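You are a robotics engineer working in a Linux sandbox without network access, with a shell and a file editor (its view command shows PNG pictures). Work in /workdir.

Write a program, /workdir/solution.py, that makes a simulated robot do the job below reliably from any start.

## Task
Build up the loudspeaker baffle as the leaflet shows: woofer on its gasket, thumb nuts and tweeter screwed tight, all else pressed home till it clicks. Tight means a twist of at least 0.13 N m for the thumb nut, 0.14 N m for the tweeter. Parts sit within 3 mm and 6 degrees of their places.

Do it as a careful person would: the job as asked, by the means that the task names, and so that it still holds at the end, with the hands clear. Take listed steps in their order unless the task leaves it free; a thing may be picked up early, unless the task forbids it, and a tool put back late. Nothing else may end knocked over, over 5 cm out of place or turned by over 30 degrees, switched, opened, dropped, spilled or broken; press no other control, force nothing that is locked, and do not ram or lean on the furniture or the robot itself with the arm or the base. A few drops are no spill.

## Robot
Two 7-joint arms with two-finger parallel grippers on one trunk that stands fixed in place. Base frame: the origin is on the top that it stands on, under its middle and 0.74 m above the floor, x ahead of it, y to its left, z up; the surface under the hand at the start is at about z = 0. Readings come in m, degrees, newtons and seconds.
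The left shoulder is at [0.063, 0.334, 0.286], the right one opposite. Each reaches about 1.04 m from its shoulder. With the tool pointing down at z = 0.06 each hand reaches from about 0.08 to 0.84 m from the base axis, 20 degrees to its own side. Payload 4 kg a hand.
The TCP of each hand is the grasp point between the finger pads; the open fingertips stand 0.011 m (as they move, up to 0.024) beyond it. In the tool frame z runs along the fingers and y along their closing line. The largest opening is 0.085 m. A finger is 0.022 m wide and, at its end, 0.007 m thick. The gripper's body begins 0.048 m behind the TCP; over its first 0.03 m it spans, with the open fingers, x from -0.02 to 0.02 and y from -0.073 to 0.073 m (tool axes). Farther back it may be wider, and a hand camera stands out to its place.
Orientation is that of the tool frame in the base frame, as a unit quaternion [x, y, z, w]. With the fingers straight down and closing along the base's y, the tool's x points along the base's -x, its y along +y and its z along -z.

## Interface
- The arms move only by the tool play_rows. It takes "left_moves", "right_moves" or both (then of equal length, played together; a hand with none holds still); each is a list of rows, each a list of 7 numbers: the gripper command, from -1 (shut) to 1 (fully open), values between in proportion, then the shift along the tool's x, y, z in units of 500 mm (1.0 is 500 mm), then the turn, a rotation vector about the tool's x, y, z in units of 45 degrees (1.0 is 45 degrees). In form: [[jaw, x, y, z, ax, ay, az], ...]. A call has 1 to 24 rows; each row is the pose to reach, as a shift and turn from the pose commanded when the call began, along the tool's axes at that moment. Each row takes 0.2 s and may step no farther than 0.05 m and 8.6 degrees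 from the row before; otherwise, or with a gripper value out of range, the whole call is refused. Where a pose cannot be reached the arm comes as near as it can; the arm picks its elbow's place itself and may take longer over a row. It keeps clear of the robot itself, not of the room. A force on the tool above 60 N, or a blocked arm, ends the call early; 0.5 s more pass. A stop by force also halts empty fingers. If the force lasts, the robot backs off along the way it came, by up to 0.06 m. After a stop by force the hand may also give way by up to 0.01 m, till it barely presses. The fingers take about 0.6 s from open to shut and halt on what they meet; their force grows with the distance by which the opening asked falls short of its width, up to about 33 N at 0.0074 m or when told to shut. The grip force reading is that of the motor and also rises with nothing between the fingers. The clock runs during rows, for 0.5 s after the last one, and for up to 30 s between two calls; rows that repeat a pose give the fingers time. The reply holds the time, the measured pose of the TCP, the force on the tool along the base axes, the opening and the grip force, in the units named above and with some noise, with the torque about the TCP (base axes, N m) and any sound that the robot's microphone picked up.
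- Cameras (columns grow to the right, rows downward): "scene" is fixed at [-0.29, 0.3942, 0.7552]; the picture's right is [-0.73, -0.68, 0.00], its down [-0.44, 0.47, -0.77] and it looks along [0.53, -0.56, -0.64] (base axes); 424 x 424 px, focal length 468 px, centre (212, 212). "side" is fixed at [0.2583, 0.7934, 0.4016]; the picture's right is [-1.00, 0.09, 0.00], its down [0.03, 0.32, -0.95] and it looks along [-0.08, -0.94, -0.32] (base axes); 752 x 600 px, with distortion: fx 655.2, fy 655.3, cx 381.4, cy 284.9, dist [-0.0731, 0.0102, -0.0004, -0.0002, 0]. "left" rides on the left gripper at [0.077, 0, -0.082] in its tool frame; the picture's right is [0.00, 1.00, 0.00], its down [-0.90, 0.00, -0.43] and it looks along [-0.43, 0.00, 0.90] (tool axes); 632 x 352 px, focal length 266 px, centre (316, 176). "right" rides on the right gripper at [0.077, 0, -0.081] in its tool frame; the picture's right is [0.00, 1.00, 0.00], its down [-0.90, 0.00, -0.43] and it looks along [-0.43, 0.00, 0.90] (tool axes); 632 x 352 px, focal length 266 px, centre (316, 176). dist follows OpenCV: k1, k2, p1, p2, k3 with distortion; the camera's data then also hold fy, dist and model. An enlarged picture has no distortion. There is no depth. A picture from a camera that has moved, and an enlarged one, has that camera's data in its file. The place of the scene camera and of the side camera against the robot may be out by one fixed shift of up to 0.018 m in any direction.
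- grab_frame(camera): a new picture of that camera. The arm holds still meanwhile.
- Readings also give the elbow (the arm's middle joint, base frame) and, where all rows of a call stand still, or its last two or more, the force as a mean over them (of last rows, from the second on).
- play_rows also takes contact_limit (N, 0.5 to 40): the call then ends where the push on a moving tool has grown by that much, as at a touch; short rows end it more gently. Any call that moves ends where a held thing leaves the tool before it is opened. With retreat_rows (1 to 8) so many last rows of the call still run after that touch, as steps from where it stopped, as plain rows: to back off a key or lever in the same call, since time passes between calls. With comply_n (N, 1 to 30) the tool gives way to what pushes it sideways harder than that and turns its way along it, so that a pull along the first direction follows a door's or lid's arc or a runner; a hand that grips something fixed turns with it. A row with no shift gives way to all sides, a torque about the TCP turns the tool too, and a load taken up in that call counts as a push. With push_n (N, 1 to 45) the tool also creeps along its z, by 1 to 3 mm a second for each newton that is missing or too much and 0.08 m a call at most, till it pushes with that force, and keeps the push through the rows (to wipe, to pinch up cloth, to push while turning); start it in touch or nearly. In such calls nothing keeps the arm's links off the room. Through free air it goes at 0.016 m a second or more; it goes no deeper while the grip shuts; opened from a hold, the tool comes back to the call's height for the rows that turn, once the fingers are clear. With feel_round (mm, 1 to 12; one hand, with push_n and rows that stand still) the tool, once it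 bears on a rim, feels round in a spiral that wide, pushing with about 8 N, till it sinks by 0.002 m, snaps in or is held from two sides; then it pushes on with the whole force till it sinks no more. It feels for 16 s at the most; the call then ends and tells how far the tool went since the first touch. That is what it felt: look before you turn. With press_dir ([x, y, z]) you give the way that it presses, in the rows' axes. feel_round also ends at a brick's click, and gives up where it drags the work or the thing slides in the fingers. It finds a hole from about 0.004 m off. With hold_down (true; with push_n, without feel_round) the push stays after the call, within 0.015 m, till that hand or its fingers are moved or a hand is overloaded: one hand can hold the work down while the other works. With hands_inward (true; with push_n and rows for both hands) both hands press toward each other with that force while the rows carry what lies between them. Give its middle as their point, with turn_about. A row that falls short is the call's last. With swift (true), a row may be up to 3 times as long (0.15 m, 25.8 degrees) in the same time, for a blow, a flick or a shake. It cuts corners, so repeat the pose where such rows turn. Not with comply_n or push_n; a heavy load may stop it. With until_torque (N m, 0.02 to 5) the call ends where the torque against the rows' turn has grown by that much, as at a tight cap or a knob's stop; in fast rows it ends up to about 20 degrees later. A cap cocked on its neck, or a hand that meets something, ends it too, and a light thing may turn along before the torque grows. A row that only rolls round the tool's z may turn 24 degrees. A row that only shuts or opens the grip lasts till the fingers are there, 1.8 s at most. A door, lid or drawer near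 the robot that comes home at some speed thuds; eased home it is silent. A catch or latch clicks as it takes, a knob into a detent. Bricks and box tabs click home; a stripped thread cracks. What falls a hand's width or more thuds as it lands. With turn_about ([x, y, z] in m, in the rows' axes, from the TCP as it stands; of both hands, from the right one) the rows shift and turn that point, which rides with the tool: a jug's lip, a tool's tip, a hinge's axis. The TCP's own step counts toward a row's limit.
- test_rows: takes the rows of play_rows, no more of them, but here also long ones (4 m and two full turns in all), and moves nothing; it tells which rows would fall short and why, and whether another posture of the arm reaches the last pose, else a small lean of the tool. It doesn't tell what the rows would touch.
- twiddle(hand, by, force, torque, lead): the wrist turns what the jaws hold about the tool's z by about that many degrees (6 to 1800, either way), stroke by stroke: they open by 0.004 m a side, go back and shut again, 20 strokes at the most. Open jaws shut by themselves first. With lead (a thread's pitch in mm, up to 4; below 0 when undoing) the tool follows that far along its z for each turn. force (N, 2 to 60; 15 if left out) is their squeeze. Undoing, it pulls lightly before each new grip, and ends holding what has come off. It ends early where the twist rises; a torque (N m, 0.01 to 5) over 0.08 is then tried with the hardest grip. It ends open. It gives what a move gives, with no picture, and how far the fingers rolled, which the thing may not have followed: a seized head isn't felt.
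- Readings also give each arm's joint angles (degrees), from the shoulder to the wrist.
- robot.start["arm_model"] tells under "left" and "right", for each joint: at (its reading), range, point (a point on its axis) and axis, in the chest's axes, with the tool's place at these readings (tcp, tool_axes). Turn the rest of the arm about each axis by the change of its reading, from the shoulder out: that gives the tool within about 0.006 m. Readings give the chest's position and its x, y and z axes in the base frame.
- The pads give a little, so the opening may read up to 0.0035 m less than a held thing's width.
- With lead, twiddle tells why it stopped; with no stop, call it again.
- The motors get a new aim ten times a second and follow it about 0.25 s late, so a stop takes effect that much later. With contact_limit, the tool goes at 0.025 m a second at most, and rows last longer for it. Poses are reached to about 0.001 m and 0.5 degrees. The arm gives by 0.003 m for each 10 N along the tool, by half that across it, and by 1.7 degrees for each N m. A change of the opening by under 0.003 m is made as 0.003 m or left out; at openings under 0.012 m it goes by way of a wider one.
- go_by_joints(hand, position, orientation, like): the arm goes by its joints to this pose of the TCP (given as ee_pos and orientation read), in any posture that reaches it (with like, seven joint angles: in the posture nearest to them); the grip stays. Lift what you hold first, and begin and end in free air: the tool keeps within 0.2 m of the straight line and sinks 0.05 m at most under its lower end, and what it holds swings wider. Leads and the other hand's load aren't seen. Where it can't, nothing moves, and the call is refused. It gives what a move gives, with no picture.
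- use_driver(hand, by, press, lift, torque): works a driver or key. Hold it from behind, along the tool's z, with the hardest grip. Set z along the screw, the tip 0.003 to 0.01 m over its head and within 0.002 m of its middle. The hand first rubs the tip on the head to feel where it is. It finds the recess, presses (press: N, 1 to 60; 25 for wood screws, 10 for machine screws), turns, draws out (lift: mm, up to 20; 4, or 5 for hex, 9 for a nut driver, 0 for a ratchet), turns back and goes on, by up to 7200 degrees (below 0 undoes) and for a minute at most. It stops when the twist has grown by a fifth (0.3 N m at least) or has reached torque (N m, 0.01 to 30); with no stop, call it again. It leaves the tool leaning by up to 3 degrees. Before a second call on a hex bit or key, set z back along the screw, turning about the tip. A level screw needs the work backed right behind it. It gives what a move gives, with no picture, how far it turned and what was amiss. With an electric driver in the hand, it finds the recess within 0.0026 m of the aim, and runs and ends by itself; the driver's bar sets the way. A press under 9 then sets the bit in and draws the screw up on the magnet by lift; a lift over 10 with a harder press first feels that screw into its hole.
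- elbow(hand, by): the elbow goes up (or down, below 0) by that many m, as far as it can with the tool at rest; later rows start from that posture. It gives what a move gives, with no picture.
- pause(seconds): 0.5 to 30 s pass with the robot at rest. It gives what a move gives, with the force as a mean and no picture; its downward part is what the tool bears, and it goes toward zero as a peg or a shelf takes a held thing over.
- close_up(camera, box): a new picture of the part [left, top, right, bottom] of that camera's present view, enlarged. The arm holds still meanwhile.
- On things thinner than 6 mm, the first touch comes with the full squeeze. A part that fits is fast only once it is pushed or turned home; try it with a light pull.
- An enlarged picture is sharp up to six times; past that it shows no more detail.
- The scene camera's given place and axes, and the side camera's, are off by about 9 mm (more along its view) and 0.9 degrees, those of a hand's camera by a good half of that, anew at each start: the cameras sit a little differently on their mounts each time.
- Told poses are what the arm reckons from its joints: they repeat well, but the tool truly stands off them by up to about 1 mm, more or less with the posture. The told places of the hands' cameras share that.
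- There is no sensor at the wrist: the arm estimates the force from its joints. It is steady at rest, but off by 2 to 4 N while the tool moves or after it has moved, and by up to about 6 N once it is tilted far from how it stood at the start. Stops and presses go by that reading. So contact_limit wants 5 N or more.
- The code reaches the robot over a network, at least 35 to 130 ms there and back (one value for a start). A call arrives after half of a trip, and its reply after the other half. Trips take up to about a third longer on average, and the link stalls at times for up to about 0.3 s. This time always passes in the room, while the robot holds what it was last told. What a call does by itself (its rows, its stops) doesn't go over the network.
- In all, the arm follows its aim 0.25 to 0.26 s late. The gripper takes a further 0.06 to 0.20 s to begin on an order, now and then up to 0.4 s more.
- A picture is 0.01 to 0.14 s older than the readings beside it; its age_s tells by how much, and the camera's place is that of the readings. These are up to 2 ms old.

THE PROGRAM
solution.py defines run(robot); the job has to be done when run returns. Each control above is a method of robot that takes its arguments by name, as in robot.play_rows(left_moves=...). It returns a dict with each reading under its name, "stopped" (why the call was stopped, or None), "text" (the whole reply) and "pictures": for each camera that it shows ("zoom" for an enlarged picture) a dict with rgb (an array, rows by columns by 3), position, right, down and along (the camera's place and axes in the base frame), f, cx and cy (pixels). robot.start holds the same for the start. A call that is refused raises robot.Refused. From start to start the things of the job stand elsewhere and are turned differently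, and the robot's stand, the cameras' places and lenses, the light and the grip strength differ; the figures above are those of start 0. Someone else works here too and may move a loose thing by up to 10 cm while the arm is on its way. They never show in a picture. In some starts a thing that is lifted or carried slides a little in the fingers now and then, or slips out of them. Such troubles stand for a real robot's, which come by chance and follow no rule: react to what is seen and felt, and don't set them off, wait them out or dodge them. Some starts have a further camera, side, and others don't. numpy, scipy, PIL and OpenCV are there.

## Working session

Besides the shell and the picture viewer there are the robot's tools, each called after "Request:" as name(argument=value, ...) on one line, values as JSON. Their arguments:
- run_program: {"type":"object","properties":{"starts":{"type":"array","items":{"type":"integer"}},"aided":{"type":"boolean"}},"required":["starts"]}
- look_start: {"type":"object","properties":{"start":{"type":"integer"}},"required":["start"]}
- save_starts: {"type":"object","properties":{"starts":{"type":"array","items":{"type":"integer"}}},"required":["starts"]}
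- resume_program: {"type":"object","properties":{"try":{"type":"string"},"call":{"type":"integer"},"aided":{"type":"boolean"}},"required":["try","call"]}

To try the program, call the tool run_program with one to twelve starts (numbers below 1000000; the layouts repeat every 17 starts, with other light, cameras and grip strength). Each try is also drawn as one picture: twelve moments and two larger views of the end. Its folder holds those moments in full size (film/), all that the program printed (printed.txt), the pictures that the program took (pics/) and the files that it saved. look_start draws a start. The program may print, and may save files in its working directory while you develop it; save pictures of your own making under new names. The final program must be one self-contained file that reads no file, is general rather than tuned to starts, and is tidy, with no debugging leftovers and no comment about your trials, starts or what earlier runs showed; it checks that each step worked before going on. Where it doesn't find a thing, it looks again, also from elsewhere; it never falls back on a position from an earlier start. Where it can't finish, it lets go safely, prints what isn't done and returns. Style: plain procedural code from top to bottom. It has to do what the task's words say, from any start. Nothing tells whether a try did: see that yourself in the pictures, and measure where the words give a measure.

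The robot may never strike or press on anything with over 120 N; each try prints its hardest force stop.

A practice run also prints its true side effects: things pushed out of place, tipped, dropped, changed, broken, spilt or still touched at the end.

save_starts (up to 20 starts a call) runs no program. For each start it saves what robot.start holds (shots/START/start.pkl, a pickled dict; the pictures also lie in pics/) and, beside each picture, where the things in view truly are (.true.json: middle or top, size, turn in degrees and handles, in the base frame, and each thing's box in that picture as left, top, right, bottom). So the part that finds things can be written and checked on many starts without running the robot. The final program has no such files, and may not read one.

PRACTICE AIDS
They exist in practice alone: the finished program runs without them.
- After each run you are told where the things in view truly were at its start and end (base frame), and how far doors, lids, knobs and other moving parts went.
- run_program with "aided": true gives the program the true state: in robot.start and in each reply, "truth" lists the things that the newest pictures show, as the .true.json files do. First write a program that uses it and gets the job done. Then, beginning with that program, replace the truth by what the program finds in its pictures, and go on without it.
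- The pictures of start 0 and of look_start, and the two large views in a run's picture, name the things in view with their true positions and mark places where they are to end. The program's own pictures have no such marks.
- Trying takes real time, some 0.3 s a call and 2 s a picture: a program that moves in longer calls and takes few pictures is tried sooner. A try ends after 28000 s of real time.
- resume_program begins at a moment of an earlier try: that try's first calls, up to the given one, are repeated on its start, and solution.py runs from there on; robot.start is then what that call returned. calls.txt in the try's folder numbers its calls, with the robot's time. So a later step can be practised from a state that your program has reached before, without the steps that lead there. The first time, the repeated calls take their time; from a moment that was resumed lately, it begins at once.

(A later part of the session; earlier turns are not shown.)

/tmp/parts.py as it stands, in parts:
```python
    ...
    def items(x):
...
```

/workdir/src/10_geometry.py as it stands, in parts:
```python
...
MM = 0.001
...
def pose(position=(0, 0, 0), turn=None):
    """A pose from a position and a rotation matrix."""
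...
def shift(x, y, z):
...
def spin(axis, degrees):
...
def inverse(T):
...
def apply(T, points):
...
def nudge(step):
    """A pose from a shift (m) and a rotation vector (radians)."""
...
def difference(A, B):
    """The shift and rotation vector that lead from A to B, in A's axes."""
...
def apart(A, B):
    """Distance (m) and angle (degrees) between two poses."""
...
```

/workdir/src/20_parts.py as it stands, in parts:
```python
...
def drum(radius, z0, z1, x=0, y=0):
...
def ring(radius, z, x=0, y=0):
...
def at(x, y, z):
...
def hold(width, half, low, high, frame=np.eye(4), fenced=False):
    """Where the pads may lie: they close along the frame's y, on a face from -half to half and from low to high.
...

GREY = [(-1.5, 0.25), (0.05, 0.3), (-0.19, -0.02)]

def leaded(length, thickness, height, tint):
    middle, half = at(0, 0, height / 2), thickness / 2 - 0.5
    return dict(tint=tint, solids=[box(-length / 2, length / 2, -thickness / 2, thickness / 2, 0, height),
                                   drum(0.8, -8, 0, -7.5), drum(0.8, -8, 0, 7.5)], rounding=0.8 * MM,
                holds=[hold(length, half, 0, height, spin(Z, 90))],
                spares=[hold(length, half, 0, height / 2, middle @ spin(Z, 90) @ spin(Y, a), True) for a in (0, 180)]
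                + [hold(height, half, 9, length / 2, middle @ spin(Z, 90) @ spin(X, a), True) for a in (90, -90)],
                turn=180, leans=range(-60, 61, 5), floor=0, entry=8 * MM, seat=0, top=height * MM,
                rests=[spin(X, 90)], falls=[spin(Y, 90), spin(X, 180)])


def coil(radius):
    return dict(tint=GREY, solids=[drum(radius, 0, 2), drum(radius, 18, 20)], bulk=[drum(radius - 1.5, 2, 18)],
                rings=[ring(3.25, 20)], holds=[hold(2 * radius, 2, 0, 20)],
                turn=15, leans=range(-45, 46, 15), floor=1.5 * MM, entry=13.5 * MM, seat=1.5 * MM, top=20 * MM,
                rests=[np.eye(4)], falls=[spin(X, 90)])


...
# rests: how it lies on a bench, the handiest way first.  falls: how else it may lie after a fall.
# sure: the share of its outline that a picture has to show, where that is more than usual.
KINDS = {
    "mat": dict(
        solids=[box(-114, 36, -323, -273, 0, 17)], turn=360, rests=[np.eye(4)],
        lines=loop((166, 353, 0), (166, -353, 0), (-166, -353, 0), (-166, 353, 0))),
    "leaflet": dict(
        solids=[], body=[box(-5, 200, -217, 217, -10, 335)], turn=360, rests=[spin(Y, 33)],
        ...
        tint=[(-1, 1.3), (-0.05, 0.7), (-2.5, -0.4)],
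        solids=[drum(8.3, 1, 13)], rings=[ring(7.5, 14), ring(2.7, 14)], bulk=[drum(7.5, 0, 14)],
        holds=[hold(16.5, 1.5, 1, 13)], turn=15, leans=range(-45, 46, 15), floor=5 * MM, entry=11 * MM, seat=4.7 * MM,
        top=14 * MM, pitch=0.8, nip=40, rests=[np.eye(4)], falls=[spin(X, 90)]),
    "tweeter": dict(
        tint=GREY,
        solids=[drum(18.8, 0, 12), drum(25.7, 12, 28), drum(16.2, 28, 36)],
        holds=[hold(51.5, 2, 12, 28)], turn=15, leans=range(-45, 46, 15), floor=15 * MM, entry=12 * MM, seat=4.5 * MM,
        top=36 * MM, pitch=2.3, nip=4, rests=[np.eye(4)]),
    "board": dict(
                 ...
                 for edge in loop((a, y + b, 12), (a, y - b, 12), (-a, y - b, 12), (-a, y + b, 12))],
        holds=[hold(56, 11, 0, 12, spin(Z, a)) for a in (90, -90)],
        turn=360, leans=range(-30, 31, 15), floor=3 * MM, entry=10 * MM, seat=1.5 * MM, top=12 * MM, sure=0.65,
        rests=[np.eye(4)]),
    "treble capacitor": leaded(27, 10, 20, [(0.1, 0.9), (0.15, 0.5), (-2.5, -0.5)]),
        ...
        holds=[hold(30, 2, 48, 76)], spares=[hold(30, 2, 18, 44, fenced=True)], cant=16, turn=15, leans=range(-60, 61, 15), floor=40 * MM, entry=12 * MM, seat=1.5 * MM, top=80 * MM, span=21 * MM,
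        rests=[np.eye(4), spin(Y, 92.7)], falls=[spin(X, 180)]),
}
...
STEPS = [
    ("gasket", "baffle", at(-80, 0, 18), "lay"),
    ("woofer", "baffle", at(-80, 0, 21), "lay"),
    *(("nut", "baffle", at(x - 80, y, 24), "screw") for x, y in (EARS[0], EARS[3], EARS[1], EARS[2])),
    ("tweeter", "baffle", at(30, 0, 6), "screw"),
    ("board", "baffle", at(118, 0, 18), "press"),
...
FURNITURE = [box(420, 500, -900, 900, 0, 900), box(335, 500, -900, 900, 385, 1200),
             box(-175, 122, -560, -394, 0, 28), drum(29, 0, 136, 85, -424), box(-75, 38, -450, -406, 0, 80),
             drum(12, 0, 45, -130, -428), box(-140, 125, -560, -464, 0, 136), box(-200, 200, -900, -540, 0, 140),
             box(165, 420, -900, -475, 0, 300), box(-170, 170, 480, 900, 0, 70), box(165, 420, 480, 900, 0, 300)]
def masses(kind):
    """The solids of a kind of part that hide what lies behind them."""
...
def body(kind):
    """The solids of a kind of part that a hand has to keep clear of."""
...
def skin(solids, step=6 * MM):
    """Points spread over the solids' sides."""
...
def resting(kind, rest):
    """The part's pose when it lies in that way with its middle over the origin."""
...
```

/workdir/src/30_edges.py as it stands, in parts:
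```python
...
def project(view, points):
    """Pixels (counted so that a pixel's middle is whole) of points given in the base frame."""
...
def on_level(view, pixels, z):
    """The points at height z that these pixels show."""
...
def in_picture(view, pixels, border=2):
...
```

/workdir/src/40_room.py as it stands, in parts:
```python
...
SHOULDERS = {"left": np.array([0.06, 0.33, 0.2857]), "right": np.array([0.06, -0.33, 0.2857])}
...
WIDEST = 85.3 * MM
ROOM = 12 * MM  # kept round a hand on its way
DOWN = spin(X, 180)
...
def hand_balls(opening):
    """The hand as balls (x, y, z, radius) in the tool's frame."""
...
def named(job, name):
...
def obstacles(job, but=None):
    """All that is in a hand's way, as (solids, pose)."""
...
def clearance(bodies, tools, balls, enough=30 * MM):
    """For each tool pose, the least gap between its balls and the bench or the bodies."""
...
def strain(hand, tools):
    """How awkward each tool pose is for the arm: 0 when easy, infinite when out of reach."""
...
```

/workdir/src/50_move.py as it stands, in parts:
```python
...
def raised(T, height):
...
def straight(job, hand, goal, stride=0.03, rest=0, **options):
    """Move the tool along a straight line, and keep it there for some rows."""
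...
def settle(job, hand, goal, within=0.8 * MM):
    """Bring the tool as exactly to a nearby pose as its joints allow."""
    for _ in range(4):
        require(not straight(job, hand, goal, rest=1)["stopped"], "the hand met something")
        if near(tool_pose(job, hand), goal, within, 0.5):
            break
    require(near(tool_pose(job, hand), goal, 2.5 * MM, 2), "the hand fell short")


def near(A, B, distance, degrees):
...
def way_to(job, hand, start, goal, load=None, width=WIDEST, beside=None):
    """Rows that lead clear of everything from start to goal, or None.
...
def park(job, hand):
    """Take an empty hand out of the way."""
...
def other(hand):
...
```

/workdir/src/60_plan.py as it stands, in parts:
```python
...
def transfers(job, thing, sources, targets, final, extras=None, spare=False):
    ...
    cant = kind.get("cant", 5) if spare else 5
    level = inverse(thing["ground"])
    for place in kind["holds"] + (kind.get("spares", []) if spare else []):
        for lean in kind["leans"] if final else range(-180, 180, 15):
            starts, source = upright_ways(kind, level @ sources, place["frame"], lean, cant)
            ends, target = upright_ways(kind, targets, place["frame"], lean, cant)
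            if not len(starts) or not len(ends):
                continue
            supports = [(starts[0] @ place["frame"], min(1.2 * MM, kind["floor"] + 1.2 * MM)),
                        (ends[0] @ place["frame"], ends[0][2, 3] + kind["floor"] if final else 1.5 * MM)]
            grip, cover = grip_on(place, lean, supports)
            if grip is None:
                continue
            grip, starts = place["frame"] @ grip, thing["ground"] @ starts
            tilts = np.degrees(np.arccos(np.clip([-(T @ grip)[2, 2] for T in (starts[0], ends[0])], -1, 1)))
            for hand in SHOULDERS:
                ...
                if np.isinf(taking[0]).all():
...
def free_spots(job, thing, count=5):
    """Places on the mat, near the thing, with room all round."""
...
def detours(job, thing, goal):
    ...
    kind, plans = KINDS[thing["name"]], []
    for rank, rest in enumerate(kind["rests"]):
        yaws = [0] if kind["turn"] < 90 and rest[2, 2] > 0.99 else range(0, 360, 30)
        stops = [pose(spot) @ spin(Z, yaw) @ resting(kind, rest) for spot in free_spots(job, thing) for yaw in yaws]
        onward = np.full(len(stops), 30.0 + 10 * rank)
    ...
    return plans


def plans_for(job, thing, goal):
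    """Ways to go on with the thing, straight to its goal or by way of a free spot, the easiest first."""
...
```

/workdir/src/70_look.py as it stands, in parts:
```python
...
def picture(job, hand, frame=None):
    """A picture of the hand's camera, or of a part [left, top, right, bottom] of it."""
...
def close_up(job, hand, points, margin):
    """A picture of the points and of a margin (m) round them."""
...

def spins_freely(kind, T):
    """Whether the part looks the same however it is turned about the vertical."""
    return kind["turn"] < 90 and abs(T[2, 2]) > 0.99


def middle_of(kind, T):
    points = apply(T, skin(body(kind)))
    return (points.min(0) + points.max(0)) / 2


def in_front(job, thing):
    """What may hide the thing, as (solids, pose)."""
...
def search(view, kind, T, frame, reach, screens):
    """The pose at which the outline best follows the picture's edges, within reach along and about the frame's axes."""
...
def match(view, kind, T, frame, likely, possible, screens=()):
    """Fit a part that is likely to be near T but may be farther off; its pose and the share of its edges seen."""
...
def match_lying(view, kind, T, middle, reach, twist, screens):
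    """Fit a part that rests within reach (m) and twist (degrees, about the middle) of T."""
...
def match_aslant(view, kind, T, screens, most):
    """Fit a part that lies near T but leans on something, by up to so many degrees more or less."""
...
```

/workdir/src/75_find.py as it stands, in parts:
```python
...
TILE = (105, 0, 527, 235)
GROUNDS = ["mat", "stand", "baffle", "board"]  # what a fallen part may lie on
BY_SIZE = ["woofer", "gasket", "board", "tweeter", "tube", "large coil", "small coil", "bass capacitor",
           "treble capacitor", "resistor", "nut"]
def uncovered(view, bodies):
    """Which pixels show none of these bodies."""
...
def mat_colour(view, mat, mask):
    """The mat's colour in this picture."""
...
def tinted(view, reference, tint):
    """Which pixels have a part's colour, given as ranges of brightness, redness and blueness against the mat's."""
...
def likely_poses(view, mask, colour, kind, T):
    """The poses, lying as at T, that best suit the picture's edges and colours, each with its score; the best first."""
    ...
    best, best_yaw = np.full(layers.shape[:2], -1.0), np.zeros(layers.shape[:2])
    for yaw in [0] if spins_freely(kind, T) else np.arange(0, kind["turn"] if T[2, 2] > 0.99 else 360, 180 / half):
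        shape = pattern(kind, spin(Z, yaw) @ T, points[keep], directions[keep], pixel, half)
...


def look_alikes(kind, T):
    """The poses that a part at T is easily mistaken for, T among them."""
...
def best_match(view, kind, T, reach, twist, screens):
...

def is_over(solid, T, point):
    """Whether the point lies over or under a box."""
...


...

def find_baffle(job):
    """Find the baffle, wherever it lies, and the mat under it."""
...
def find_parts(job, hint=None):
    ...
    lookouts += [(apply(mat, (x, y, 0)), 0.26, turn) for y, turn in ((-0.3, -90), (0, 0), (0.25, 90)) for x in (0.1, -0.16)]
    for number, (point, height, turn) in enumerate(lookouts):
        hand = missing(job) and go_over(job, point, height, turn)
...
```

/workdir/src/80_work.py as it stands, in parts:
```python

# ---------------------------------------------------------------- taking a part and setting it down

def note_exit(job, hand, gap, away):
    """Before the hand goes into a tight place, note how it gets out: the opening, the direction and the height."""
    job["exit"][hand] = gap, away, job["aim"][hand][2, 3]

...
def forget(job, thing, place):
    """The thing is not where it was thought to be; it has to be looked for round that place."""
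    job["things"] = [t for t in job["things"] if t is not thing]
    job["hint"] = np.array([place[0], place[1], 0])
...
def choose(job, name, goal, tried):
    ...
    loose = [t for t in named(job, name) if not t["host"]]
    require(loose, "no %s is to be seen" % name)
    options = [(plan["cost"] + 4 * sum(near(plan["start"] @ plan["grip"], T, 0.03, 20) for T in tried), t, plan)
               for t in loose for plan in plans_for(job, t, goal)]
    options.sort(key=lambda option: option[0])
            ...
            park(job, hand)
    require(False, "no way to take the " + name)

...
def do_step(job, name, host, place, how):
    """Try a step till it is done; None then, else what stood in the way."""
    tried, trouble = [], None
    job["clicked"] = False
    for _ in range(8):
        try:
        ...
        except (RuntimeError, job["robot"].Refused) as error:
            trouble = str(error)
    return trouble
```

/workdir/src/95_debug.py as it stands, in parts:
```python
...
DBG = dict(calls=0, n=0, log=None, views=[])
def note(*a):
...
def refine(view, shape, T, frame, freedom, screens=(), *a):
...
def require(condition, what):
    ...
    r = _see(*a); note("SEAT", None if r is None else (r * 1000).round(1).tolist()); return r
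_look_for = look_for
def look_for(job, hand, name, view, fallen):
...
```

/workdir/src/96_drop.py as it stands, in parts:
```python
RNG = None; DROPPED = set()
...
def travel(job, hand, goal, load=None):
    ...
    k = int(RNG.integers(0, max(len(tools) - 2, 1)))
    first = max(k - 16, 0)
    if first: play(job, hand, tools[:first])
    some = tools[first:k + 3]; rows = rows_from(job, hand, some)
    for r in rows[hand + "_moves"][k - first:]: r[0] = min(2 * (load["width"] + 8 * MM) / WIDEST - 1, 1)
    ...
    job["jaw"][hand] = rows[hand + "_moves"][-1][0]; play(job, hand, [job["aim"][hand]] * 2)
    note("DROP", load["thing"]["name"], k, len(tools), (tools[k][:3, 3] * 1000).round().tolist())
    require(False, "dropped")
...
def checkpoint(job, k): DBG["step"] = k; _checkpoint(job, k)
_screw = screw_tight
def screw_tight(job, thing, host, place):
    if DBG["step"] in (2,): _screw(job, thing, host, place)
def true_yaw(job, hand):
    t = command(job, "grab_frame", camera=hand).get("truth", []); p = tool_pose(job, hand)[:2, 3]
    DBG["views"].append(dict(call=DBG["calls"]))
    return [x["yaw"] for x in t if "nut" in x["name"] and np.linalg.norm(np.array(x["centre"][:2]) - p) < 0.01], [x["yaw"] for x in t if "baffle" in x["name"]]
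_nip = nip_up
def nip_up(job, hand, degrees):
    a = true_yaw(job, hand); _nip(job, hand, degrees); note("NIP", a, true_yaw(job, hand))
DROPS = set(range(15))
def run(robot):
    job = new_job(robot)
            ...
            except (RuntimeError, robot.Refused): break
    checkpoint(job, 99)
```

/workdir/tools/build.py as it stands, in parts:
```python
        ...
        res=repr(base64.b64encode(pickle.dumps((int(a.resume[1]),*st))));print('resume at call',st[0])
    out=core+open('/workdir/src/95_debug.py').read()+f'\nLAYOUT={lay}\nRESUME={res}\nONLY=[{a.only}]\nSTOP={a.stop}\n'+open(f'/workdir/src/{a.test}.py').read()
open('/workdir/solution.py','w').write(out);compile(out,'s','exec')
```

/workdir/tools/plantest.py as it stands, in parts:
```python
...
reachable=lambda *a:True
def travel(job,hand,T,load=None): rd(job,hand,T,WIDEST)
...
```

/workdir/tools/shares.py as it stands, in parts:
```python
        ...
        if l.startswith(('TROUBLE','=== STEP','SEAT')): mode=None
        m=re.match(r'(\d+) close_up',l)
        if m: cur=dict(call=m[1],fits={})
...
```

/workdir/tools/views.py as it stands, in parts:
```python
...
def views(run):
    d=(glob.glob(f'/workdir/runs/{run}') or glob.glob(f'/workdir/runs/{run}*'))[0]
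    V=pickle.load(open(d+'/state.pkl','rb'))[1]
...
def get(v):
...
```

View /workdir/pics/d1.png

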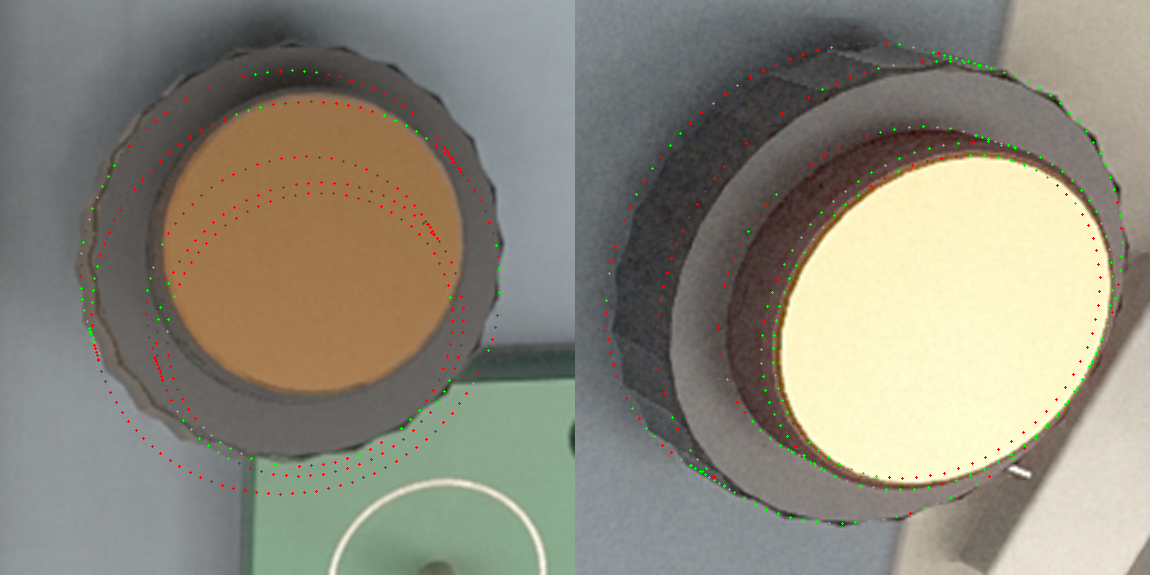

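```bash
cd /workdir && python - <<'E'
import re
def sub(f,a,b,n=1):
    s=open(f).read(); assert s.count(a)>=1,(f,a); open(f,'w').write(s.replace(a,b) if n==0 else s.replace(a,b,n))
P='src/20_parts.py'
sub(P,"solids=[drum(8.3, 1, 13)], rings=[ring(7.5, 14), ring(2.7, 14)], bulk=[drum(7.5, 0, 14)],","solids=[drum(8.3, 0.4, 13)], rings=[ring(7.5, 14), ring(2.7, 14), ring(2.7, 0)], bulk=[drum(7.5, 0, 14)],")
sub(P,"nip=40, rests=[np.eye(4)], falls=[spin(X, 90)]),","nip=40, rests=[UPRIGHT], falls=[ON_SIDE, UPSIDE_DOWN], stops=[ON_SIDE]),")
sub(P,"drum(16.2, 28, 36)],\n","drum(16.2, 28, 36)], rings=[ring(17.6, 0)],\n")
sub(P,"nip=4, rests=[np.eye(4)]),","nip=4, rests=[UPRIGHT], falls=[ON_SIDE, UPSIDE_DOWN], stops=[ON_SIDE]),")
sub(P,"""        holds=[hold(56, 11, 0, 12, spin(Z, a)) for a in (90, -90)],
""","""        holds=[hold(56, 11, 0, 12, spin(Z, a)) for a in (90, -90)],
        spares=[hold(6, 1, 14, 25, at(-3, y, 0) @ spin(Z, a), True) for y in (52, -50.7) for a in (0, 180)],
""")
sub(P,"GREY = [","UPRIGHT, ON_SIDE, UPSIDE_DOWN = np.eye(4), spin(X, 90), spin(X, 180)\nGREY = [")
sub(P,"rests=[np.eye(4)","rests=[UPRIGHT",0)
sub(P,"rests=[spin(X, 90)], falls=[spin(Y, 90), spin(X, 180)])","rests=[ON_SIDE], falls=[spin(Y, 90), UPSIDE_DOWN, UPRIGHT])")
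sub(P,"falls=[spin(X, 90)])","falls=[ON_SIDE])")
sub(P,"falls=[spin(X, 180)])","falls=[UPSIDE_DOWN])")
sub(P,"# sure: the share","# stops: how else it may be laid down, to turn it over in two goes.\n# sure: the share")
P='src/60_plan.py'
sub(P,"""            supports = [(starts[0] @ place["frame"], min(1.2 * MM, kind["floor"] + 1.2 * MM)),
                        (ends[0] @ place["frame"], ends[0][2, 3] + kind["floor"] if final else 1.5 * MM)]""",
"""            lowest = kind["floor"] if kind["floor"] < 0 else 1.2 * MM
            supports = [(starts[0] @ place["frame"], lowest),
                        (ends[0] @ place["frame"], ends[0][2, 3] + kind["floor"] if final else lowest + 0.3 * MM)]""")
sub(P,'for rank, rest in enumerate(kind["rests"]):\n        yaws = [0] if kind["turn"] < 90 and rest[2, 2] > 0.99 else range(0, 360, 30)\n        stops = [pose(spot) @ spin(Z, yaw) @ resting(kind, rest) for spot in free_spots(job, thing) for yaw in yaws]',
 'for rank, rest in enumerate(kind["rests"] + kind.get("stops", [])):\n        stops = [pose(spot) @ spin(Z, yaw) @ resting(kind, rest)\n                 for spot in free_spots(job, thing) for yaw in yaws(kind, rest, 30)]')
P='src/70_look.py'
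sub(P,'''def spins_freely(kind, T):
    """Whether the part looks the same however it is turned about the vertical."""
    return kind["turn"] < 90 and abs(T[2, 2]) > 0.99


''','')
open('src/20_parts.py','a').write('''

def spins_freely(kind, T):
    """Whether the part looks the same however it is turned about the vertical."""
    return kind["turn"] < 90 and abs(T[2, 2]) > 0.99


def yaws(kind, T, step):
    """The turns about the vertical, in such steps, at which a part that lies as at T looks different."""
    return [0] if spins_freely(kind, T) else np.arange(0, kind["turn"] if abs(T[2, 2]) > 0.99 else 360, step)
''')
P='src/50_move.py'
sub(P,'straight(job, hand, goal, rest=1)["stopped"]','straight(job, hand, goal, rest=1, contact_limit=12)["stopped"]')
P='src/75_find.py'
sub(P,'GROUNDS = ["mat", "stand", "baffle", "board"]','GROUNDS = ["mat", "baffle", "gasket", "woofer", "board"]')
sub(P,'for yaw in [0] if spins_freely(kind, T) else np.arange(0, kind["turn"] if T[2, 2] > 0.99 else 360, 180 / half):','for yaw in yaws(kind, T, 180 / half):')
s=open(P).read()
a=s.index('def is_over');b=s.index('def find_baffle')
s=s[:a]+'''def is_over(solid, T, point, margin=0):
    """Whether the point lies over or under a solid's bounds."""
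    return (np.abs(apply(inverse(T), point) - solid[1])[:2] < solid[2][:2] + margin).all()


def top_of(solid, T):
    return apply(T, solid[1] + solid[2])[2]


def size_of(kind):
    return np.ptp(skin(body(kind)), axis=0).max()


def on_bench(job, point):
    x, y, _ = apply(inverse(named(job, "mat")[0]["pose"]), point)
    return x < 0.34 and -0.47 < y < 0.46 and point[0] > -0.05


def grounds(job, name, fallen):
    """The things on which a loose part of that name may lie."""
    return [t for t in job["things"] if (fallen and t["name"] in GROUNDS and t["name"] != name)
            or (t["name"], name) == ("stand", "gasket")]


def all_but(job, things):
    return [t for t in job["things"] if not any(t is u for u in things)]


def guesses(job, view, name, fallen):
    """Where a loose part may lie in this picture, as (share of its outline seen, pose); the best first."""
    kind, mat, beneath = KINDS[name], named(job, "mat")[0], grounds(job, name, fallen)
    others = [(KINDS[t["name"]], t["pose"]) for t in all_but(job, beneath)]
    mask = uncovered(view, [(body(k), T) for k, T in others] + [(FURNITURE, mat["pose"])])
    colour = tinted(view, view["mat"], kind["tint"])
    tops = [(KINDS[t["name"]]["solids"][0], t["pose"]) for t in beneath if t["name"] in ("mat", "baffle", "board")]
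    levels = [(0, None)] + [(top_of(*top), top) for top in tops] + [(8 * MM, None)] * (name == "gasket")
    found = []
    for level, top in levels:
        for rest in kind["rests"] + (kind.get("falls", []) if fallen else []):
            found += [(score, T) for score, T in likely_poses(view, mask, colour, kind, raised(resting(kind, rest), level))
                      if on_bench(job, T[:3, 3]) and (not top or is_over(*top, middle_of(kind, T)))]
    fits = []
    for score, T in sorted(found, key=lambda f: -f[0])[:12 if fallen else 6]:
        S, share = best_match(view, kind, T, min(0.2 * size_of(kind), 16 * MM), 8, [(masses(k), T) for k, T in others])
        fits.append((share + 0.3 * score, share, raised(S, T[2, 3] - S[2, 3])))
    return [fit[1:] for fit in sorted(fits, key=lambda fit: -fit[0])]


def missing(job):
    """The names of the parts that are not all known, the large ones first."""
    return [name for name in BY_SIZE if len(named(job, name)) < sum(step[0] == name for step in STEPS)]


def look_for(job, hand, name, view):
    """Note a part that the picture shows lying as usual, if an enlarged picture confirms it; False if there is none."""
    kind, screens = KINDS[name], in_front(job, None)
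    for T in [T for share, T in guesses(job, view, name, False)[:3] if share > 0.45]:
        zoom = close_up(job, hand, apply(T, skin(body(kind))), 15 * MM)
        S, share = best_match(zoom, kind, T, 6 * MM, 8, screens)
        if share > 0.55:
            job["things"].append(dict(name=name, pose=raised(S, T[2, 3] - S[2, 3]), ground=np.eye(4), host=None))
            if name == "gasket" and not named(job, "stand"):
                S, _ = best_match(zoom, KINDS["stand"], pose(S[:3, 3] * (1, 1, 0)), 5 * MM, 45, screens)
                job["things"].append(dict(name="stand", pose=S, host=None))
            return True
    return False


def levels_near(job, name, point):
    """The heights on which a fallen part may have come to lie round a point, its own places among them."""
    kind, levels = KINDS[name], [0]
    reach = size_of(kind) / 2 + 5 * MM
    for t in grounds(job, name, True):
        levels += [top_of(solid, t["pose"]) for solid in KINDS[t["name"]]["solids"]
                   if is_over(solid, t["pose"], point, reach)]
    for part, host, place, _ in STEPS:
        for seat in [t["pose"] @ place for t in named(job, host) if part == name]:
            levels += [seat[2, 3] + kind["seat"]] * int(np.linalg.norm((seat[:3, 3] - point)[:2]) < reach)
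    return [z for k, z in enumerate(levels) if z < point[2] + 30 * MM and all(abs(z - y) > 2 * MM for y in levels[:k])]


def examine(job, name, view, spot, turn):
    """Look from close by at a spot that the picture shows, and try all ways in which a fallen part may lie there.

    Returns the share of its outline seen, its pose and the plane that it lies on.
    """
    kind = KINDS[name]
    size, fits = size_of(kind), []
    hand = go_over(job, spot, spot[2] + size + 70 * MM, turn)
    if not hand:
        return 0, None, None
    zoom = close_up(job, hand, spot[None], 0.6 * size + 15 * MM)
    screens = [(masses(KINDS[t["name"]]), t["pose"]) for t in all_but(job, grounds(job, name, True))]
    for level in levels_near(job, name, spot):
        for rest in kind["rests"] + kind.get("falls", []):
            T = raised(resting(kind, rest), level)
            middle = on_level(view, project(view, spot), middle_of(kind, T)[2])
            for yaw in yaws(kind, T, 30):
                S = pose(middle * (1, 1, 0)) @ spin(Z, yaw) @ T
                S, share = match_lying(zoom, kind, S, middle, 0.1 * size + 5 * MM, 16, screens)
                fits.append((share, raised(S, T[2, 3] - S[2, 3]), shift(0, 0, level)))
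    fits.sort(key=lambda fit: -fit[0])
    for _, T, ground in fits[:3] if 0.2 < fits[0][0] < 0.8 else ():
        for S in look_alikes(kind, T):
            aslant, share = match_aslant(zoom, kind, S, screens, 30)
            fits.append((share - 0.08, aslant, aslant @ inverse(S) @ ground))
    return max(fits, key=lambda fit: fit[0])


def look_for_fallen(job, name, view, turn, examined):
    """Note a part that the picture shows lying in any way, if a look from close by confirms it; False if there is none."""
    for share, T in guesses(job, view, name, True)[:6]:
        spot = middle_of(KINDS[name], T)
        if share > 0.25 and not any(np.linalg.norm((spot - p)[:2]) < 12 * MM for p in examined):
            examined.append(spot)
            share, T, ground = examine(job, name, view, spot, turn)
            if share > 0.6:
                job["things"].append(dict(name=name, pose=T, ground=ground, host=None, fallen=True))
                return True
    return False


def forget_moved(job, view, hint):
    """Forget the loose parts round the hint that the picture does not show where they were."""
    for thing in [t for t in job["things"] if t["name"] in BY_SIZE and not t["host"]]:
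        kind, T = KINDS[thing["name"]], thing["pose"]
        middle = middle_of(kind, T)
        if np.linalg.norm((middle - hint)[:2]) < 0.15 and in_picture(view, project(view, middle), 20):
            if match_lying(view, kind, T, middle, 3 * MM, 3, in_front(job, thing))[1] < 0.45:
                job["things"] = all_but(job, [thing])


def go_over(job, point, height, turn):
    """Bring a camera over a point of the bench; the hand that carries it."""
    tools = np.array([shift(point[0], point[1], height + up) @ spin(Z, turn + extra) @ shift(0.02, 0, 0) @ DOWN
                      for up in (0, 0.07) for extra in (0, 60, -60, 120, -120)])
    tools = tools[clearance(obstacles(job), tools, hand_balls(WIDEST)) > ROOM]
    options = [(3 * k + strain(hand, tool[None])[0] + np.linalg.norm(point - SHOULDERS[hand]), hand, k)
               for k, tool in enumerate(tools) for hand in SHOULDERS]
    for cost, hand, k in sorted(options):
        way = np.isfinite(cost) and way_to(job, hand, job["aim"][hand], tools[k])
        if way:
            park(job, other(hand))
            if reachable(job, hand, way):
                job["jaw"][hand] = 1.0
                travel(job, hand, tools[k])
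                return hand
    return None


'''+s[b:]
a=s.index('    for number, (point, height, turn) in enumerate(lookouts):')
s=s[:a]+'''    examined = {}
    for number, (point, height, turn) in enumerate(lookouts):
        hand = missing(job) and go_over(job, point, height, turn)
        if not hand:
            continue
        view = picture(job, hand, TILE)
        view["mat"] = mat_colour(view, mat, uncovered(view, obstacles(job)))
        if hint is not None and number == 0:
            forget_moved(job, view, hint)
        for name in missing(job):
            spots = examined.setdefault((name, turn), [])
            while name in missing(job) and (look_for(job, hand, name, view) if hint is None and number < 4
                                            else look_for_fallen(job, name, view, turn, spots)):
                pass
'''
open(P,'w').write(s)
P='src/80_work.py'
sub(P,'job["things"] = [t for t in job["things"] if t is not thing]','job["things"] = all_but(job, [thing])')
sub(P,'''    require(loose, "no %s is to be seen" % name)
    options = [(plan["cost"] + 4 * sum(near(plan["start"] @ plan["grip"], T, 0.03, 20) for T in tried), t, plan)
               for t in loose for plan in plans_for(job, t, goal)]''','''    require(loose, UNSEEN)
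    options = [(plan["cost"] + 4 * sum(near(plan["start"] @ plan["grip"], T, 0.03, 20) for T in tried)
                - 15 * t.get("fallen", False), t, plan) for t in loose for plan in plans_for(job, t, goal)]''')
sub(P,'''    require(False, "no way to take the " + name)''','''    forget(job, loose[-1], loose[-1]["pose"][:3, 3])
    require(False, "no way to take the " + name)''')
sub(P,'''# ---------------------------------------------------------------- taking a part and setting it down
''','''# ---------------------------------------------------------------- taking a part and setting it down

UNSEEN = "the part is nowhere to be seen"

''')
sub(P,'''    tried, trouble = [], None
    job["clicked"] = False
    for _ in range(8):''','''    tried, troubles = [], []
    job["clicked"] = False
    while len(troubles) < 9 and troubles.count(UNSEEN) < 2:''')
sub(P,'''            trouble = str(error)
    return trouble''','''            troubles.append(str(error))
    return troubles[-1]''')
P='src/95_debug.py'
s=open(P).read()
a=s.index('_look_for = look_for')
s=s[:a]+'''def found(job, name):
    t = named(job, name)[-1]; note("FOUND", name, (middle_of(KINDS[name], t["pose"]) * 1000).round().astype(int).tolist(), t["pose"][2, :3].round(2).tolist(), "slant %.0f" % np.degrees(np.arccos(min(t["ground"][2, 2], 1))))
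_look_for = look_for
def look_for(job, hand, name, view):
    r = _look_for(job, hand, name, view)
    if r: found(job, name)
    return r
_examine = examine
def examine(job, name, view, spot, turn):
    DBG["quiet"] = True; t0 = time.time()
    try: share, T, ground = _examine(job, name, view, spot, turn)
    finally: DBG["quiet"] = False
    if T is None: note("EXAMINE no way", name); return share, T, ground
    DBG["views"][-1].update(exam=(name, spot, {k: x for k, x in view.items() if k not in ("rgb", "fields", "drawn")}, share, T, ground))
    m = middle_of(KINDS[name], T)
    tr = [x for x in DBG.get("truth") or [] if name.split()[0] in x["name"] and ("gasket" in x["name"]) == (name == "gasket")]
    x = min(tr, key=lambda x: np.linalg.norm(np.array(x["centre"]) - m)) if tr else None
    note("EXAMINE", DBG["calls"], name, "%.2f" % share, (m * 1000).round().astype(int).tolist(), "t%.0f" % np.degrees(np.arccos(np.clip(T[2, 2], -1, 1))), "s%.0f" % np.degrees(np.arccos(min(ground[2, 2], 1))),
         x and "true %s t%s" % (((np.array(x["centre"]) - m) * 1000).round().astype(int).tolist(), x.get("tilt")), "%.0fs" % (time.time() - t0))
    return share, T, ground
_forget_moved = forget_moved
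def forget_moved(job, view, hint):
    a = list(job["things"]); _forget_moved(job, view, hint); gone = [t["name"] for t in a if not any(t is u for u in job["things"])]
    if gone: note("MOVED", gone)
'''
open(P,'w').write(s)
E
python tools/build.py --only 0,1,2,6,7 --test 96_drop && grep -n "FOUND\|TRUE" tools/*.py | head; cat tools/plantest.py | head -40
```

```text
exec(open('/workdir/tools/truthjob2.py').read())
def tilt(T): return int(round(np.degrees(np.arccos(np.clip(-T[2,2],-1,1)))))*(1 if T[2,0]>0 else -1)
def rd(job,hand,T,w):
    job['reading'].update({hand+'_ee_pos':T[:3,3],hand+'_orientation':Rotation.from_matrix(T[:3,:3]).as_quat(),hand+'_gripper_width':w});job['aim'][hand]=T
reachable=lambda *a:True
def travel(job,hand,T,load=None): rd(job,hand,T,WIDEST)
for s in map(int,sys.argv[1:]):
    job=layout(s);job.update(reading={},aim={},jaw={});out=[];t0=time.time()
    for name,host,place,how in STEPS:
        c=[t for t in job['things'] if t['name']==name and not t['host']]
        if not c: out.append(name+':-');continue
        th=c[0];goal=[t for t in job['things'] if t['name']==host][0]['pose']@place;d=name[:4]+':';show=False
        for k in range(3):
            P=plans_for(job,th,goal);p=None
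            for n,q in enumerate(P[:25]):
                a=pose(q['taking'][1])@q['start']@q['grip'];b=raised(q['end'],KINDS[name]['entry']+.01)@q['grip']
                if way_to(job,q['hand'],parking(q['hand']),a) and way_to(job,q['hand'],a,b,dict(thing=th,held=inverse(q['grip'])),q['width']): p=q;break
            if not p: d+='NONE%d(%.2f,%.2f)'%(len(P),*th['pose'][:2,3]);show=True;break
            d+='%s%d/%d(%.0f)%s'%(p['hand'][0].upper(),tilt(p['start']@p['grip']),tilt(p['end']@p['grip']),p['cost'],'#%d'%n if n else '')
            show|=bool(n) or p['cost']>8 or not p['final'] or name[-2:]=='or'
            th['pose']=p['end'];th['ground']=np.eye(4)
            if p['final']:
                if abs(tilt(b))>20:
                    h=other(p['hand']);rd(job,p['hand'],b,p['width']);rd(job,h,parking(h),WIDEST);th['pose']=b@inverse(p['grip']);job['load']=dict(p,thing=th)
                    t1=time.time();w=watch(job,p['end']);e=(job['aim'][h]@MOUNT)[:3,3]-p['end'][:3,3];show=True
                    d+='[%d,%d,%d %.1fs]'%(heading(e),np.degrees(np.arcsin(unit(e)[2])),np.linalg.norm(e)*1000,time.time()-t1) if w else '[NOWATCH]'
                break
            d+='>'
        th['pose']=goal;th['host']=1
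        if show: out.append(d)
    print(s,'%.0fs'%(time.time()-t0),' '.join(out),flush=True)
```

```bash
cd /workdir && cat > /tmp/m.py <<'E'
exec(open('/workdir/tools/views.py').read())
import re
for run,name,wide,zoom in (('022_start9/','tweeter',292,293),('022_start2/','tweeter',697,698),('022_start10/','tweeter',246,247),('022_start0/','woofer',116,116),('022_start4/','woofer',119,119),('022_start7/','woofer',243,243),('022_start6/','nut',230,231),('022_start5/','nut',None,None),('022_start8/','nut',None,None)):
    V=views(run)
    if wide is None:
        L=open('/workdir/runs/'+run+'log.txt').read();L=L[L.index('DROP '+name):];wide=zoom=int(re.search(r'(\d+) close_up',L)[1])
    v=get(V[wide]);job=dict(things=[dict(t) for t in v['things']])
    mat=named(job,'mat')[0]['pose'];v['mat']=mat_colour(v,mat,uncovered(v,obstacles(job)))
    n=len(job['things']);forget_moved(job,v,v['tool'][:3,3]*(1,1,0));t0=time.time()
    G=guesses(job,v,name,True)
    print(run,name,'forgot',missing(job),[(round(s,2),(middle_of(KINDS[name],T)*1000).round().astype(int).tolist()) for s,T in G[:3]],'%.0fs'%(time.time()-t0))
    go_over=lambda *a:'right';close_up=lambda *a:get(V[zoom]);t0=time.time()
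    if not G: continue
    s,T,g=examine(job,name,v,middle_of(KINDS[name],G[0][1]),0)
    print('   ',round(s,2),(middle_of(KINDS[name],T)*1000).round(),'tilt',np.degrees(np.arccos(T[2,2].clip(-1,1))).round(),'%.0fs'%(time.time()-t0),[(x['centre'],x['tilt']) for x in v['truth'] if name in x['name'] and 'gask' not in x['name'] and np.linalg.norm(np.array(x['centre'][:2])-T[:2,3])<0.05])
E
python /tmp/m.py 2>&1 | sed 's/np.float64//g' | cut -c1-220
```

```text
022_start9/ tweeter forgot ['tweeter'] [((0.96), [474, -429, 18]), ((0.74), [475, -428, 18]), ((0.51), [356, 5, 18])] 11s
    0.75 [ 474. -429.   18.] tilt 180.0 20s [([0.475, -0.428, 0.018], 180)]
022_start2/ tweeter forgot ['tweeter', 'tube'] [((0.58), [420, -485, 18]), ((0.53), [420, -486, 18]), ((0.57), [510, -689, 26])] 11s
    0.58 [ 417. -487.   23.] tilt 159.0 14s [([0.415, -0.487, 0.023], 159)]
022_start10/ tweeter forgot ['tweeter', 'tube'] [((0.52), [430, -337, 26]), ((0.39), [481, -340, 18]), ((0.44), [376, -52, 36])] 11s
    0.48 [ 434. -341.   28.] tilt 111.0 27s []
022_start0/ woofer forgot ['woofer'] [((0.52), [393, -7, 44]), ((0.44), [390, -8, 26])] 1s
    0.66 [395.  -7.  61.] tilt 0.0 19s [([0.394, -0.01, 0.055], 6)]
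022_start4/ woofer forgot ['woofer'] [((0.73), [435, -223, 45]), ((0.49), [433, -222, 26]), ((0.28), [286, 114, 26])] 1s
    0.74 [ 435. -223.   45.] tilt 0.0 19s [([0.434, -0.223, 0.047], 0)]
022_start7/ woofer forgot ['woofer'] [((0.49), [373, -8, 44]), ((0.37), [371, -8, 26]), ((0.36), [264, 317, 26])] 1s
    0.76 [375.  -7.  61.] tilt 0.0 18s [([0.377, -0.007, 0.061], 0)]
022_start6/ nut forgot ['nut'] [((0.92), [503, 27, 8]), ((0.77), [504, 28, 7]), ((0.74), [504, 28, 7])] 5s
    0.84 [503.  28.   8.] tilt 90.0 1s [([0.502, 0.027, 0.008], 90)]
022_start5/ nut forgot ['nut'] [((0.95), [319, -161, 7]), ((0.92), [324, -161, 25]), ((0.93), [319, -161, 7])] 4s
    0.96 [ 326. -161.   36.] tilt 180.0 2s [([0.325, -0.162, 0.036], 0)]
022_start8/ nut forgot ['nut'] [((0.82), [337, -60, 26]), ((0.77), [333, -59, 8]), ((0.79), [337, -61, 25])] 4s
    0.97 [338. -60.  26.] tilt 90.0 2s [([0.337, -0.062, 0.032], 90)]
```

```bash
cd /workdir && cat > /tmp/a.py <<'E'
exec(open('/workdir/tools/views.py').read())
import re
K=KINDS['tweeter']
cases=[]
for d in sorted(glob.glob('/workdir/runs/017_start*'))[:12]:
    run=d.split('/')[-1]+'/'; V=views(run); got={}
    for l in open(d+'/log.txt'):
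        m=re.match(r'(\d+) close_up',l)
        if m: cur=int(m[1]); wide='105, 0, 527' in l
        m=re.match(r'\s+fit tweeter (\d\.\d\d) moved.* at (\[.*\])',l)
        if m and not wide and float(m[1])>max(0.55,got.get(cur,(0,))[0]): got[cur]=(float(m[1]),np.array(eval(m[2]))*MM)
    for c,(s,p) in got.items(): cases.append((get(V[c]),p))
print(len(cases))
a=get(views('022_start9/')[293]);b=get(views('022_start2/')[698])
Ta=pose((.474,-.429,0))@resting(K,UPSIDE_DOWN);Tb,_=match_aslant(b,K,pose((.420,-.485,0))@resting(K,UPSIDE_DOWN),[],30)
top=drum(16.2,28,36)
for name,k in dict(old=K,
  a=dict(solids=[drum(18.3,0,12),drum(25.7,12,28),top]),
  b=dict(solids=[drum(18.3,0,12),drum(25.7,13.5,28),top],rings=[ring(24.6,12)]),
  c=dict(solids=[drum(18.3,0,12),drum(25.4,13,28),top],rings=[ring(24.8,12)]),
  d=dict(solids=[drum(18.2,0,12),drum(25.3,12,28),top]),
  e=dict(solids=[drum(18.0,0,12),drum(25.0,12,28),top]),
  f=dict(solids=[drum(18.8,1,12),drum(25.7,12,28),top],rings=[ring(18,0)])).items():
    r=[refine(v,k,pose(p),pose(p),[1*MM,1*MM,.3*MM,.01,.01,0],[(masses(KINDS[t['name']]),t['pose']) for t in v['things'] if t['name']!='tweeter'])[1] for v,p in cases]
    o=[]
    for v,T in ((a,Ta),(b,Tb)):
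        for _ in range(3): T,s=refine(v,k,T,pose(T[:3,3]),[2*MM,2*MM,2*MM,.03,.03,0])
        o.append(round(float(s),2))
    print(name,np.percentile(r,[0,10,50]).round(2),o)
E
python /tmp/a.py
```

```text
30
old [0.   0.71 0.79] [0.75, 0.66]
a [0.   0.71 0.79] [0.74, 0.71]
b [0.   0.63 0.81] [0.7, 0.69]
c [0.   0.56 0.68] [0.69, 0.76]
d [0.   0.62 0.76] [0.81, 0.77]
e [0.   0.57 0.7 ] [0.66, 0.69]
f [0.   0.71 0.79] [0.77, 0.68]
```

```bash
cd /workdir && python - <<'E'
def sub(f,a,b,n=1):
    s=open(f).read(); assert s.count(a)>=1,(f,a); open(f,'w').write(s.replace(a,b) if n==0 else s.replace(a,b,n))
sub('src/20_parts.py',"solids=[drum(18.8, 0, 12), drum(25.7, 12, 28), drum(16.2, 28, 36)], rings=[ring(17.6, 0)],","solids=[drum(18.4, 0, 12), drum(25.6, 12, 28), drum(16.2, 28, 36)],")
P='src/75_find.py'
sub(P,'''        for rest in kind["rests"] + kind.get("falls", []):
            T = raised(resting(kind, rest), level)
            middle''','''        for rank, rest in enumerate(kind["rests"] + kind.get("falls", [])):
            T = raised(resting(kind, rest), level)
            middle''')
sub(P,'fits.append((share, raised(S, T[2, 3] - S[2, 3]), shift(0, 0, level)))','fits.append((share - 0.01 * rank, raised(S, T[2, 3] - S[2, 3]), shift(0, 0, level)))')
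sub(P,'if share > 0.6:\n                job["things"].append(dict(name=name, pose=T, ground=ground','if share > 0.58:\n                job["things"].append(dict(name=name, pose=T, ground=ground')
s=open('src/96_drop.py').read()
s=s.replace('''    some = tools[first:k + 3]; rows''','''    up = RNG.uniform(0, 0.03); some = tools[first:k + 3]; some = [raised(T, up * min((n + 1) / 3, 1)) for n, T in enumerate(some)]
    some = [U for a, b in zip([job["aim"][hand]] + some, some) for U in ([b] if apart(a, b)[0] < 0.045 else [a @ nudge(difference(a, b) / 2), b])]; k = first + len(some) - 3
    rows''').replace("first = max(k - 16, 0)","first = max(k - 8, 0)").replace("(tools[k][:3, 3] * 1000)","(some[-3][:3, 3] * 1000)")
a=s.index('_screw = screw_tight');b=s.index('def run(robot)')
s=s[:a]+'''_screw = screw_tight
def screw_tight(job, thing, host, place):
    if DBG["step"] in FLIPS: _screw(job, thing, host, place)
_choose = choose; FLIPPED = set()
def choose(job, name, goal, tried):
    if DBG["step"] in FLIPS and DBG["step"] not in FLIPPED:
        FLIPPED.add(DBG["step"]); t = [t for t in named(job, name) if not t["host"]][0]; KINDS[name]["stops"] = [ON_SIDE]
        t["pose"] = t["pose"] @ shift(0, 0, KINDS[name]["top"]) @ UPSIDE_DOWN; t["fallen"] = True; note("FLIP", name)
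    return _choose(job, name, goal, tried)
FLIPS = {5, 12}
DROPS = set(range(15)) - FLIPS
'''+s[b:]
s=s.replace('''    checkpoint(job, 99)''','''    checkpoint(job, 99)
    note("TILTS", [(x["name"][-8:], x["tilt"]) for x in DBG.get("truth") or [] if x.get("tilt", 0) > 3])''')
open('src/96_drop.py','w').write(s)
E
python tools/build.py --only 0,1,2,3,4,6,7,5 --test 96_drop && sed -n 1,40p src/96_drop.py | cut -c1-200 | sed -n 8,22p
```

```text
    tools = way_to(job, hand, job["aim"][hand], goal, load, opening(job, hand), whole_hand(job, other(hand)))
    require(tools and reachable(job, hand, tools), "no way leads there")
    k = int(RNG.integers(0, max(len(tools) - 2, 1)))
    first = max(k - 8, 0)
    if first: play(job, hand, tools[:first])
    up = RNG.uniform(0, 0.03); some = tools[first:k + 3]; some = [raised(T, up * min((n + 1) / 3, 1)) for n, T in enumerate(some)]
    some = [U for a, b in zip([job["aim"][hand]] + some, some) for U in ([b] if apart(a, b)[0] < 0.045 else [a @ nudge(difference(a, b) / 2), b])]; k = first + len(some) - 3
    rows = rows_from(job, hand, some)
    for r in rows[hand + "_moves"][k - first:]: r[0] = min(2 * (load["width"] + 8 * MM) / WIDEST - 1, 1)
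    command(job, "play_rows", **rows); job["aim"][hand] = tool_pose(job, hand)
    job["jaw"][hand] = rows[hand + "_moves"][-1][0]; play(job, hand, [job["aim"][hand]] * 2)
    note("DROP", load["thing"]["name"], k, len(tools), (some[-3][:3, 3] * 1000).round().tolist())
    require(False, "dropped")
_checkpoint = checkpoint
def checkpoint(job, k): DBG["step"] = k; _checkpoint(job, k)
```

```bash
cd /workdir && python tools/build.py --test 96_drop && cat > tools/dr.py <<'E'
import sys,re,glob
for s in sys.argv[2:]:
    L=open(f'/workdir/runs/{sys.argv[1]}_start{s}/log.txt').read().split('=== STEP ')[1:]
    print('##',s)
    for part in L:
        ls=part.split('\n');ev=[l for l in ls if l.startswith(('EXAMINE','TROUBLE','FAILED','MOVED','FLIP','Traceback','TILTS')) and 'dropped' not in l]
        ex=[l for l in ev if l.startswith('EXAMINE')]
        odd=len(ev)>1 or any((m:=re.search(r'(0\.\d\d|1\.00) \[.*\] t(\d+) s\d+ true \[(.*)\] t(\d+)',l)) is None or float(m[1])<0.65 or max(map(abs,eval(m[3])))>8 or abs(int(m[2])-int(m[4]))>6 for l in ex)
        if odd:
            t='; '.join(ev);t=re.sub(r'EXAMINE | \d+s(?=;|$)|TROUBLE ','',t).replace(', ',',').replace('the fingers did not get the part','MISS').replace('capacitor','c').replace('the part ','')
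            print(ls[0][:9],':',t[:int(__import__('os').environ.get('W',330))])
E
```

```text
(no output)
```

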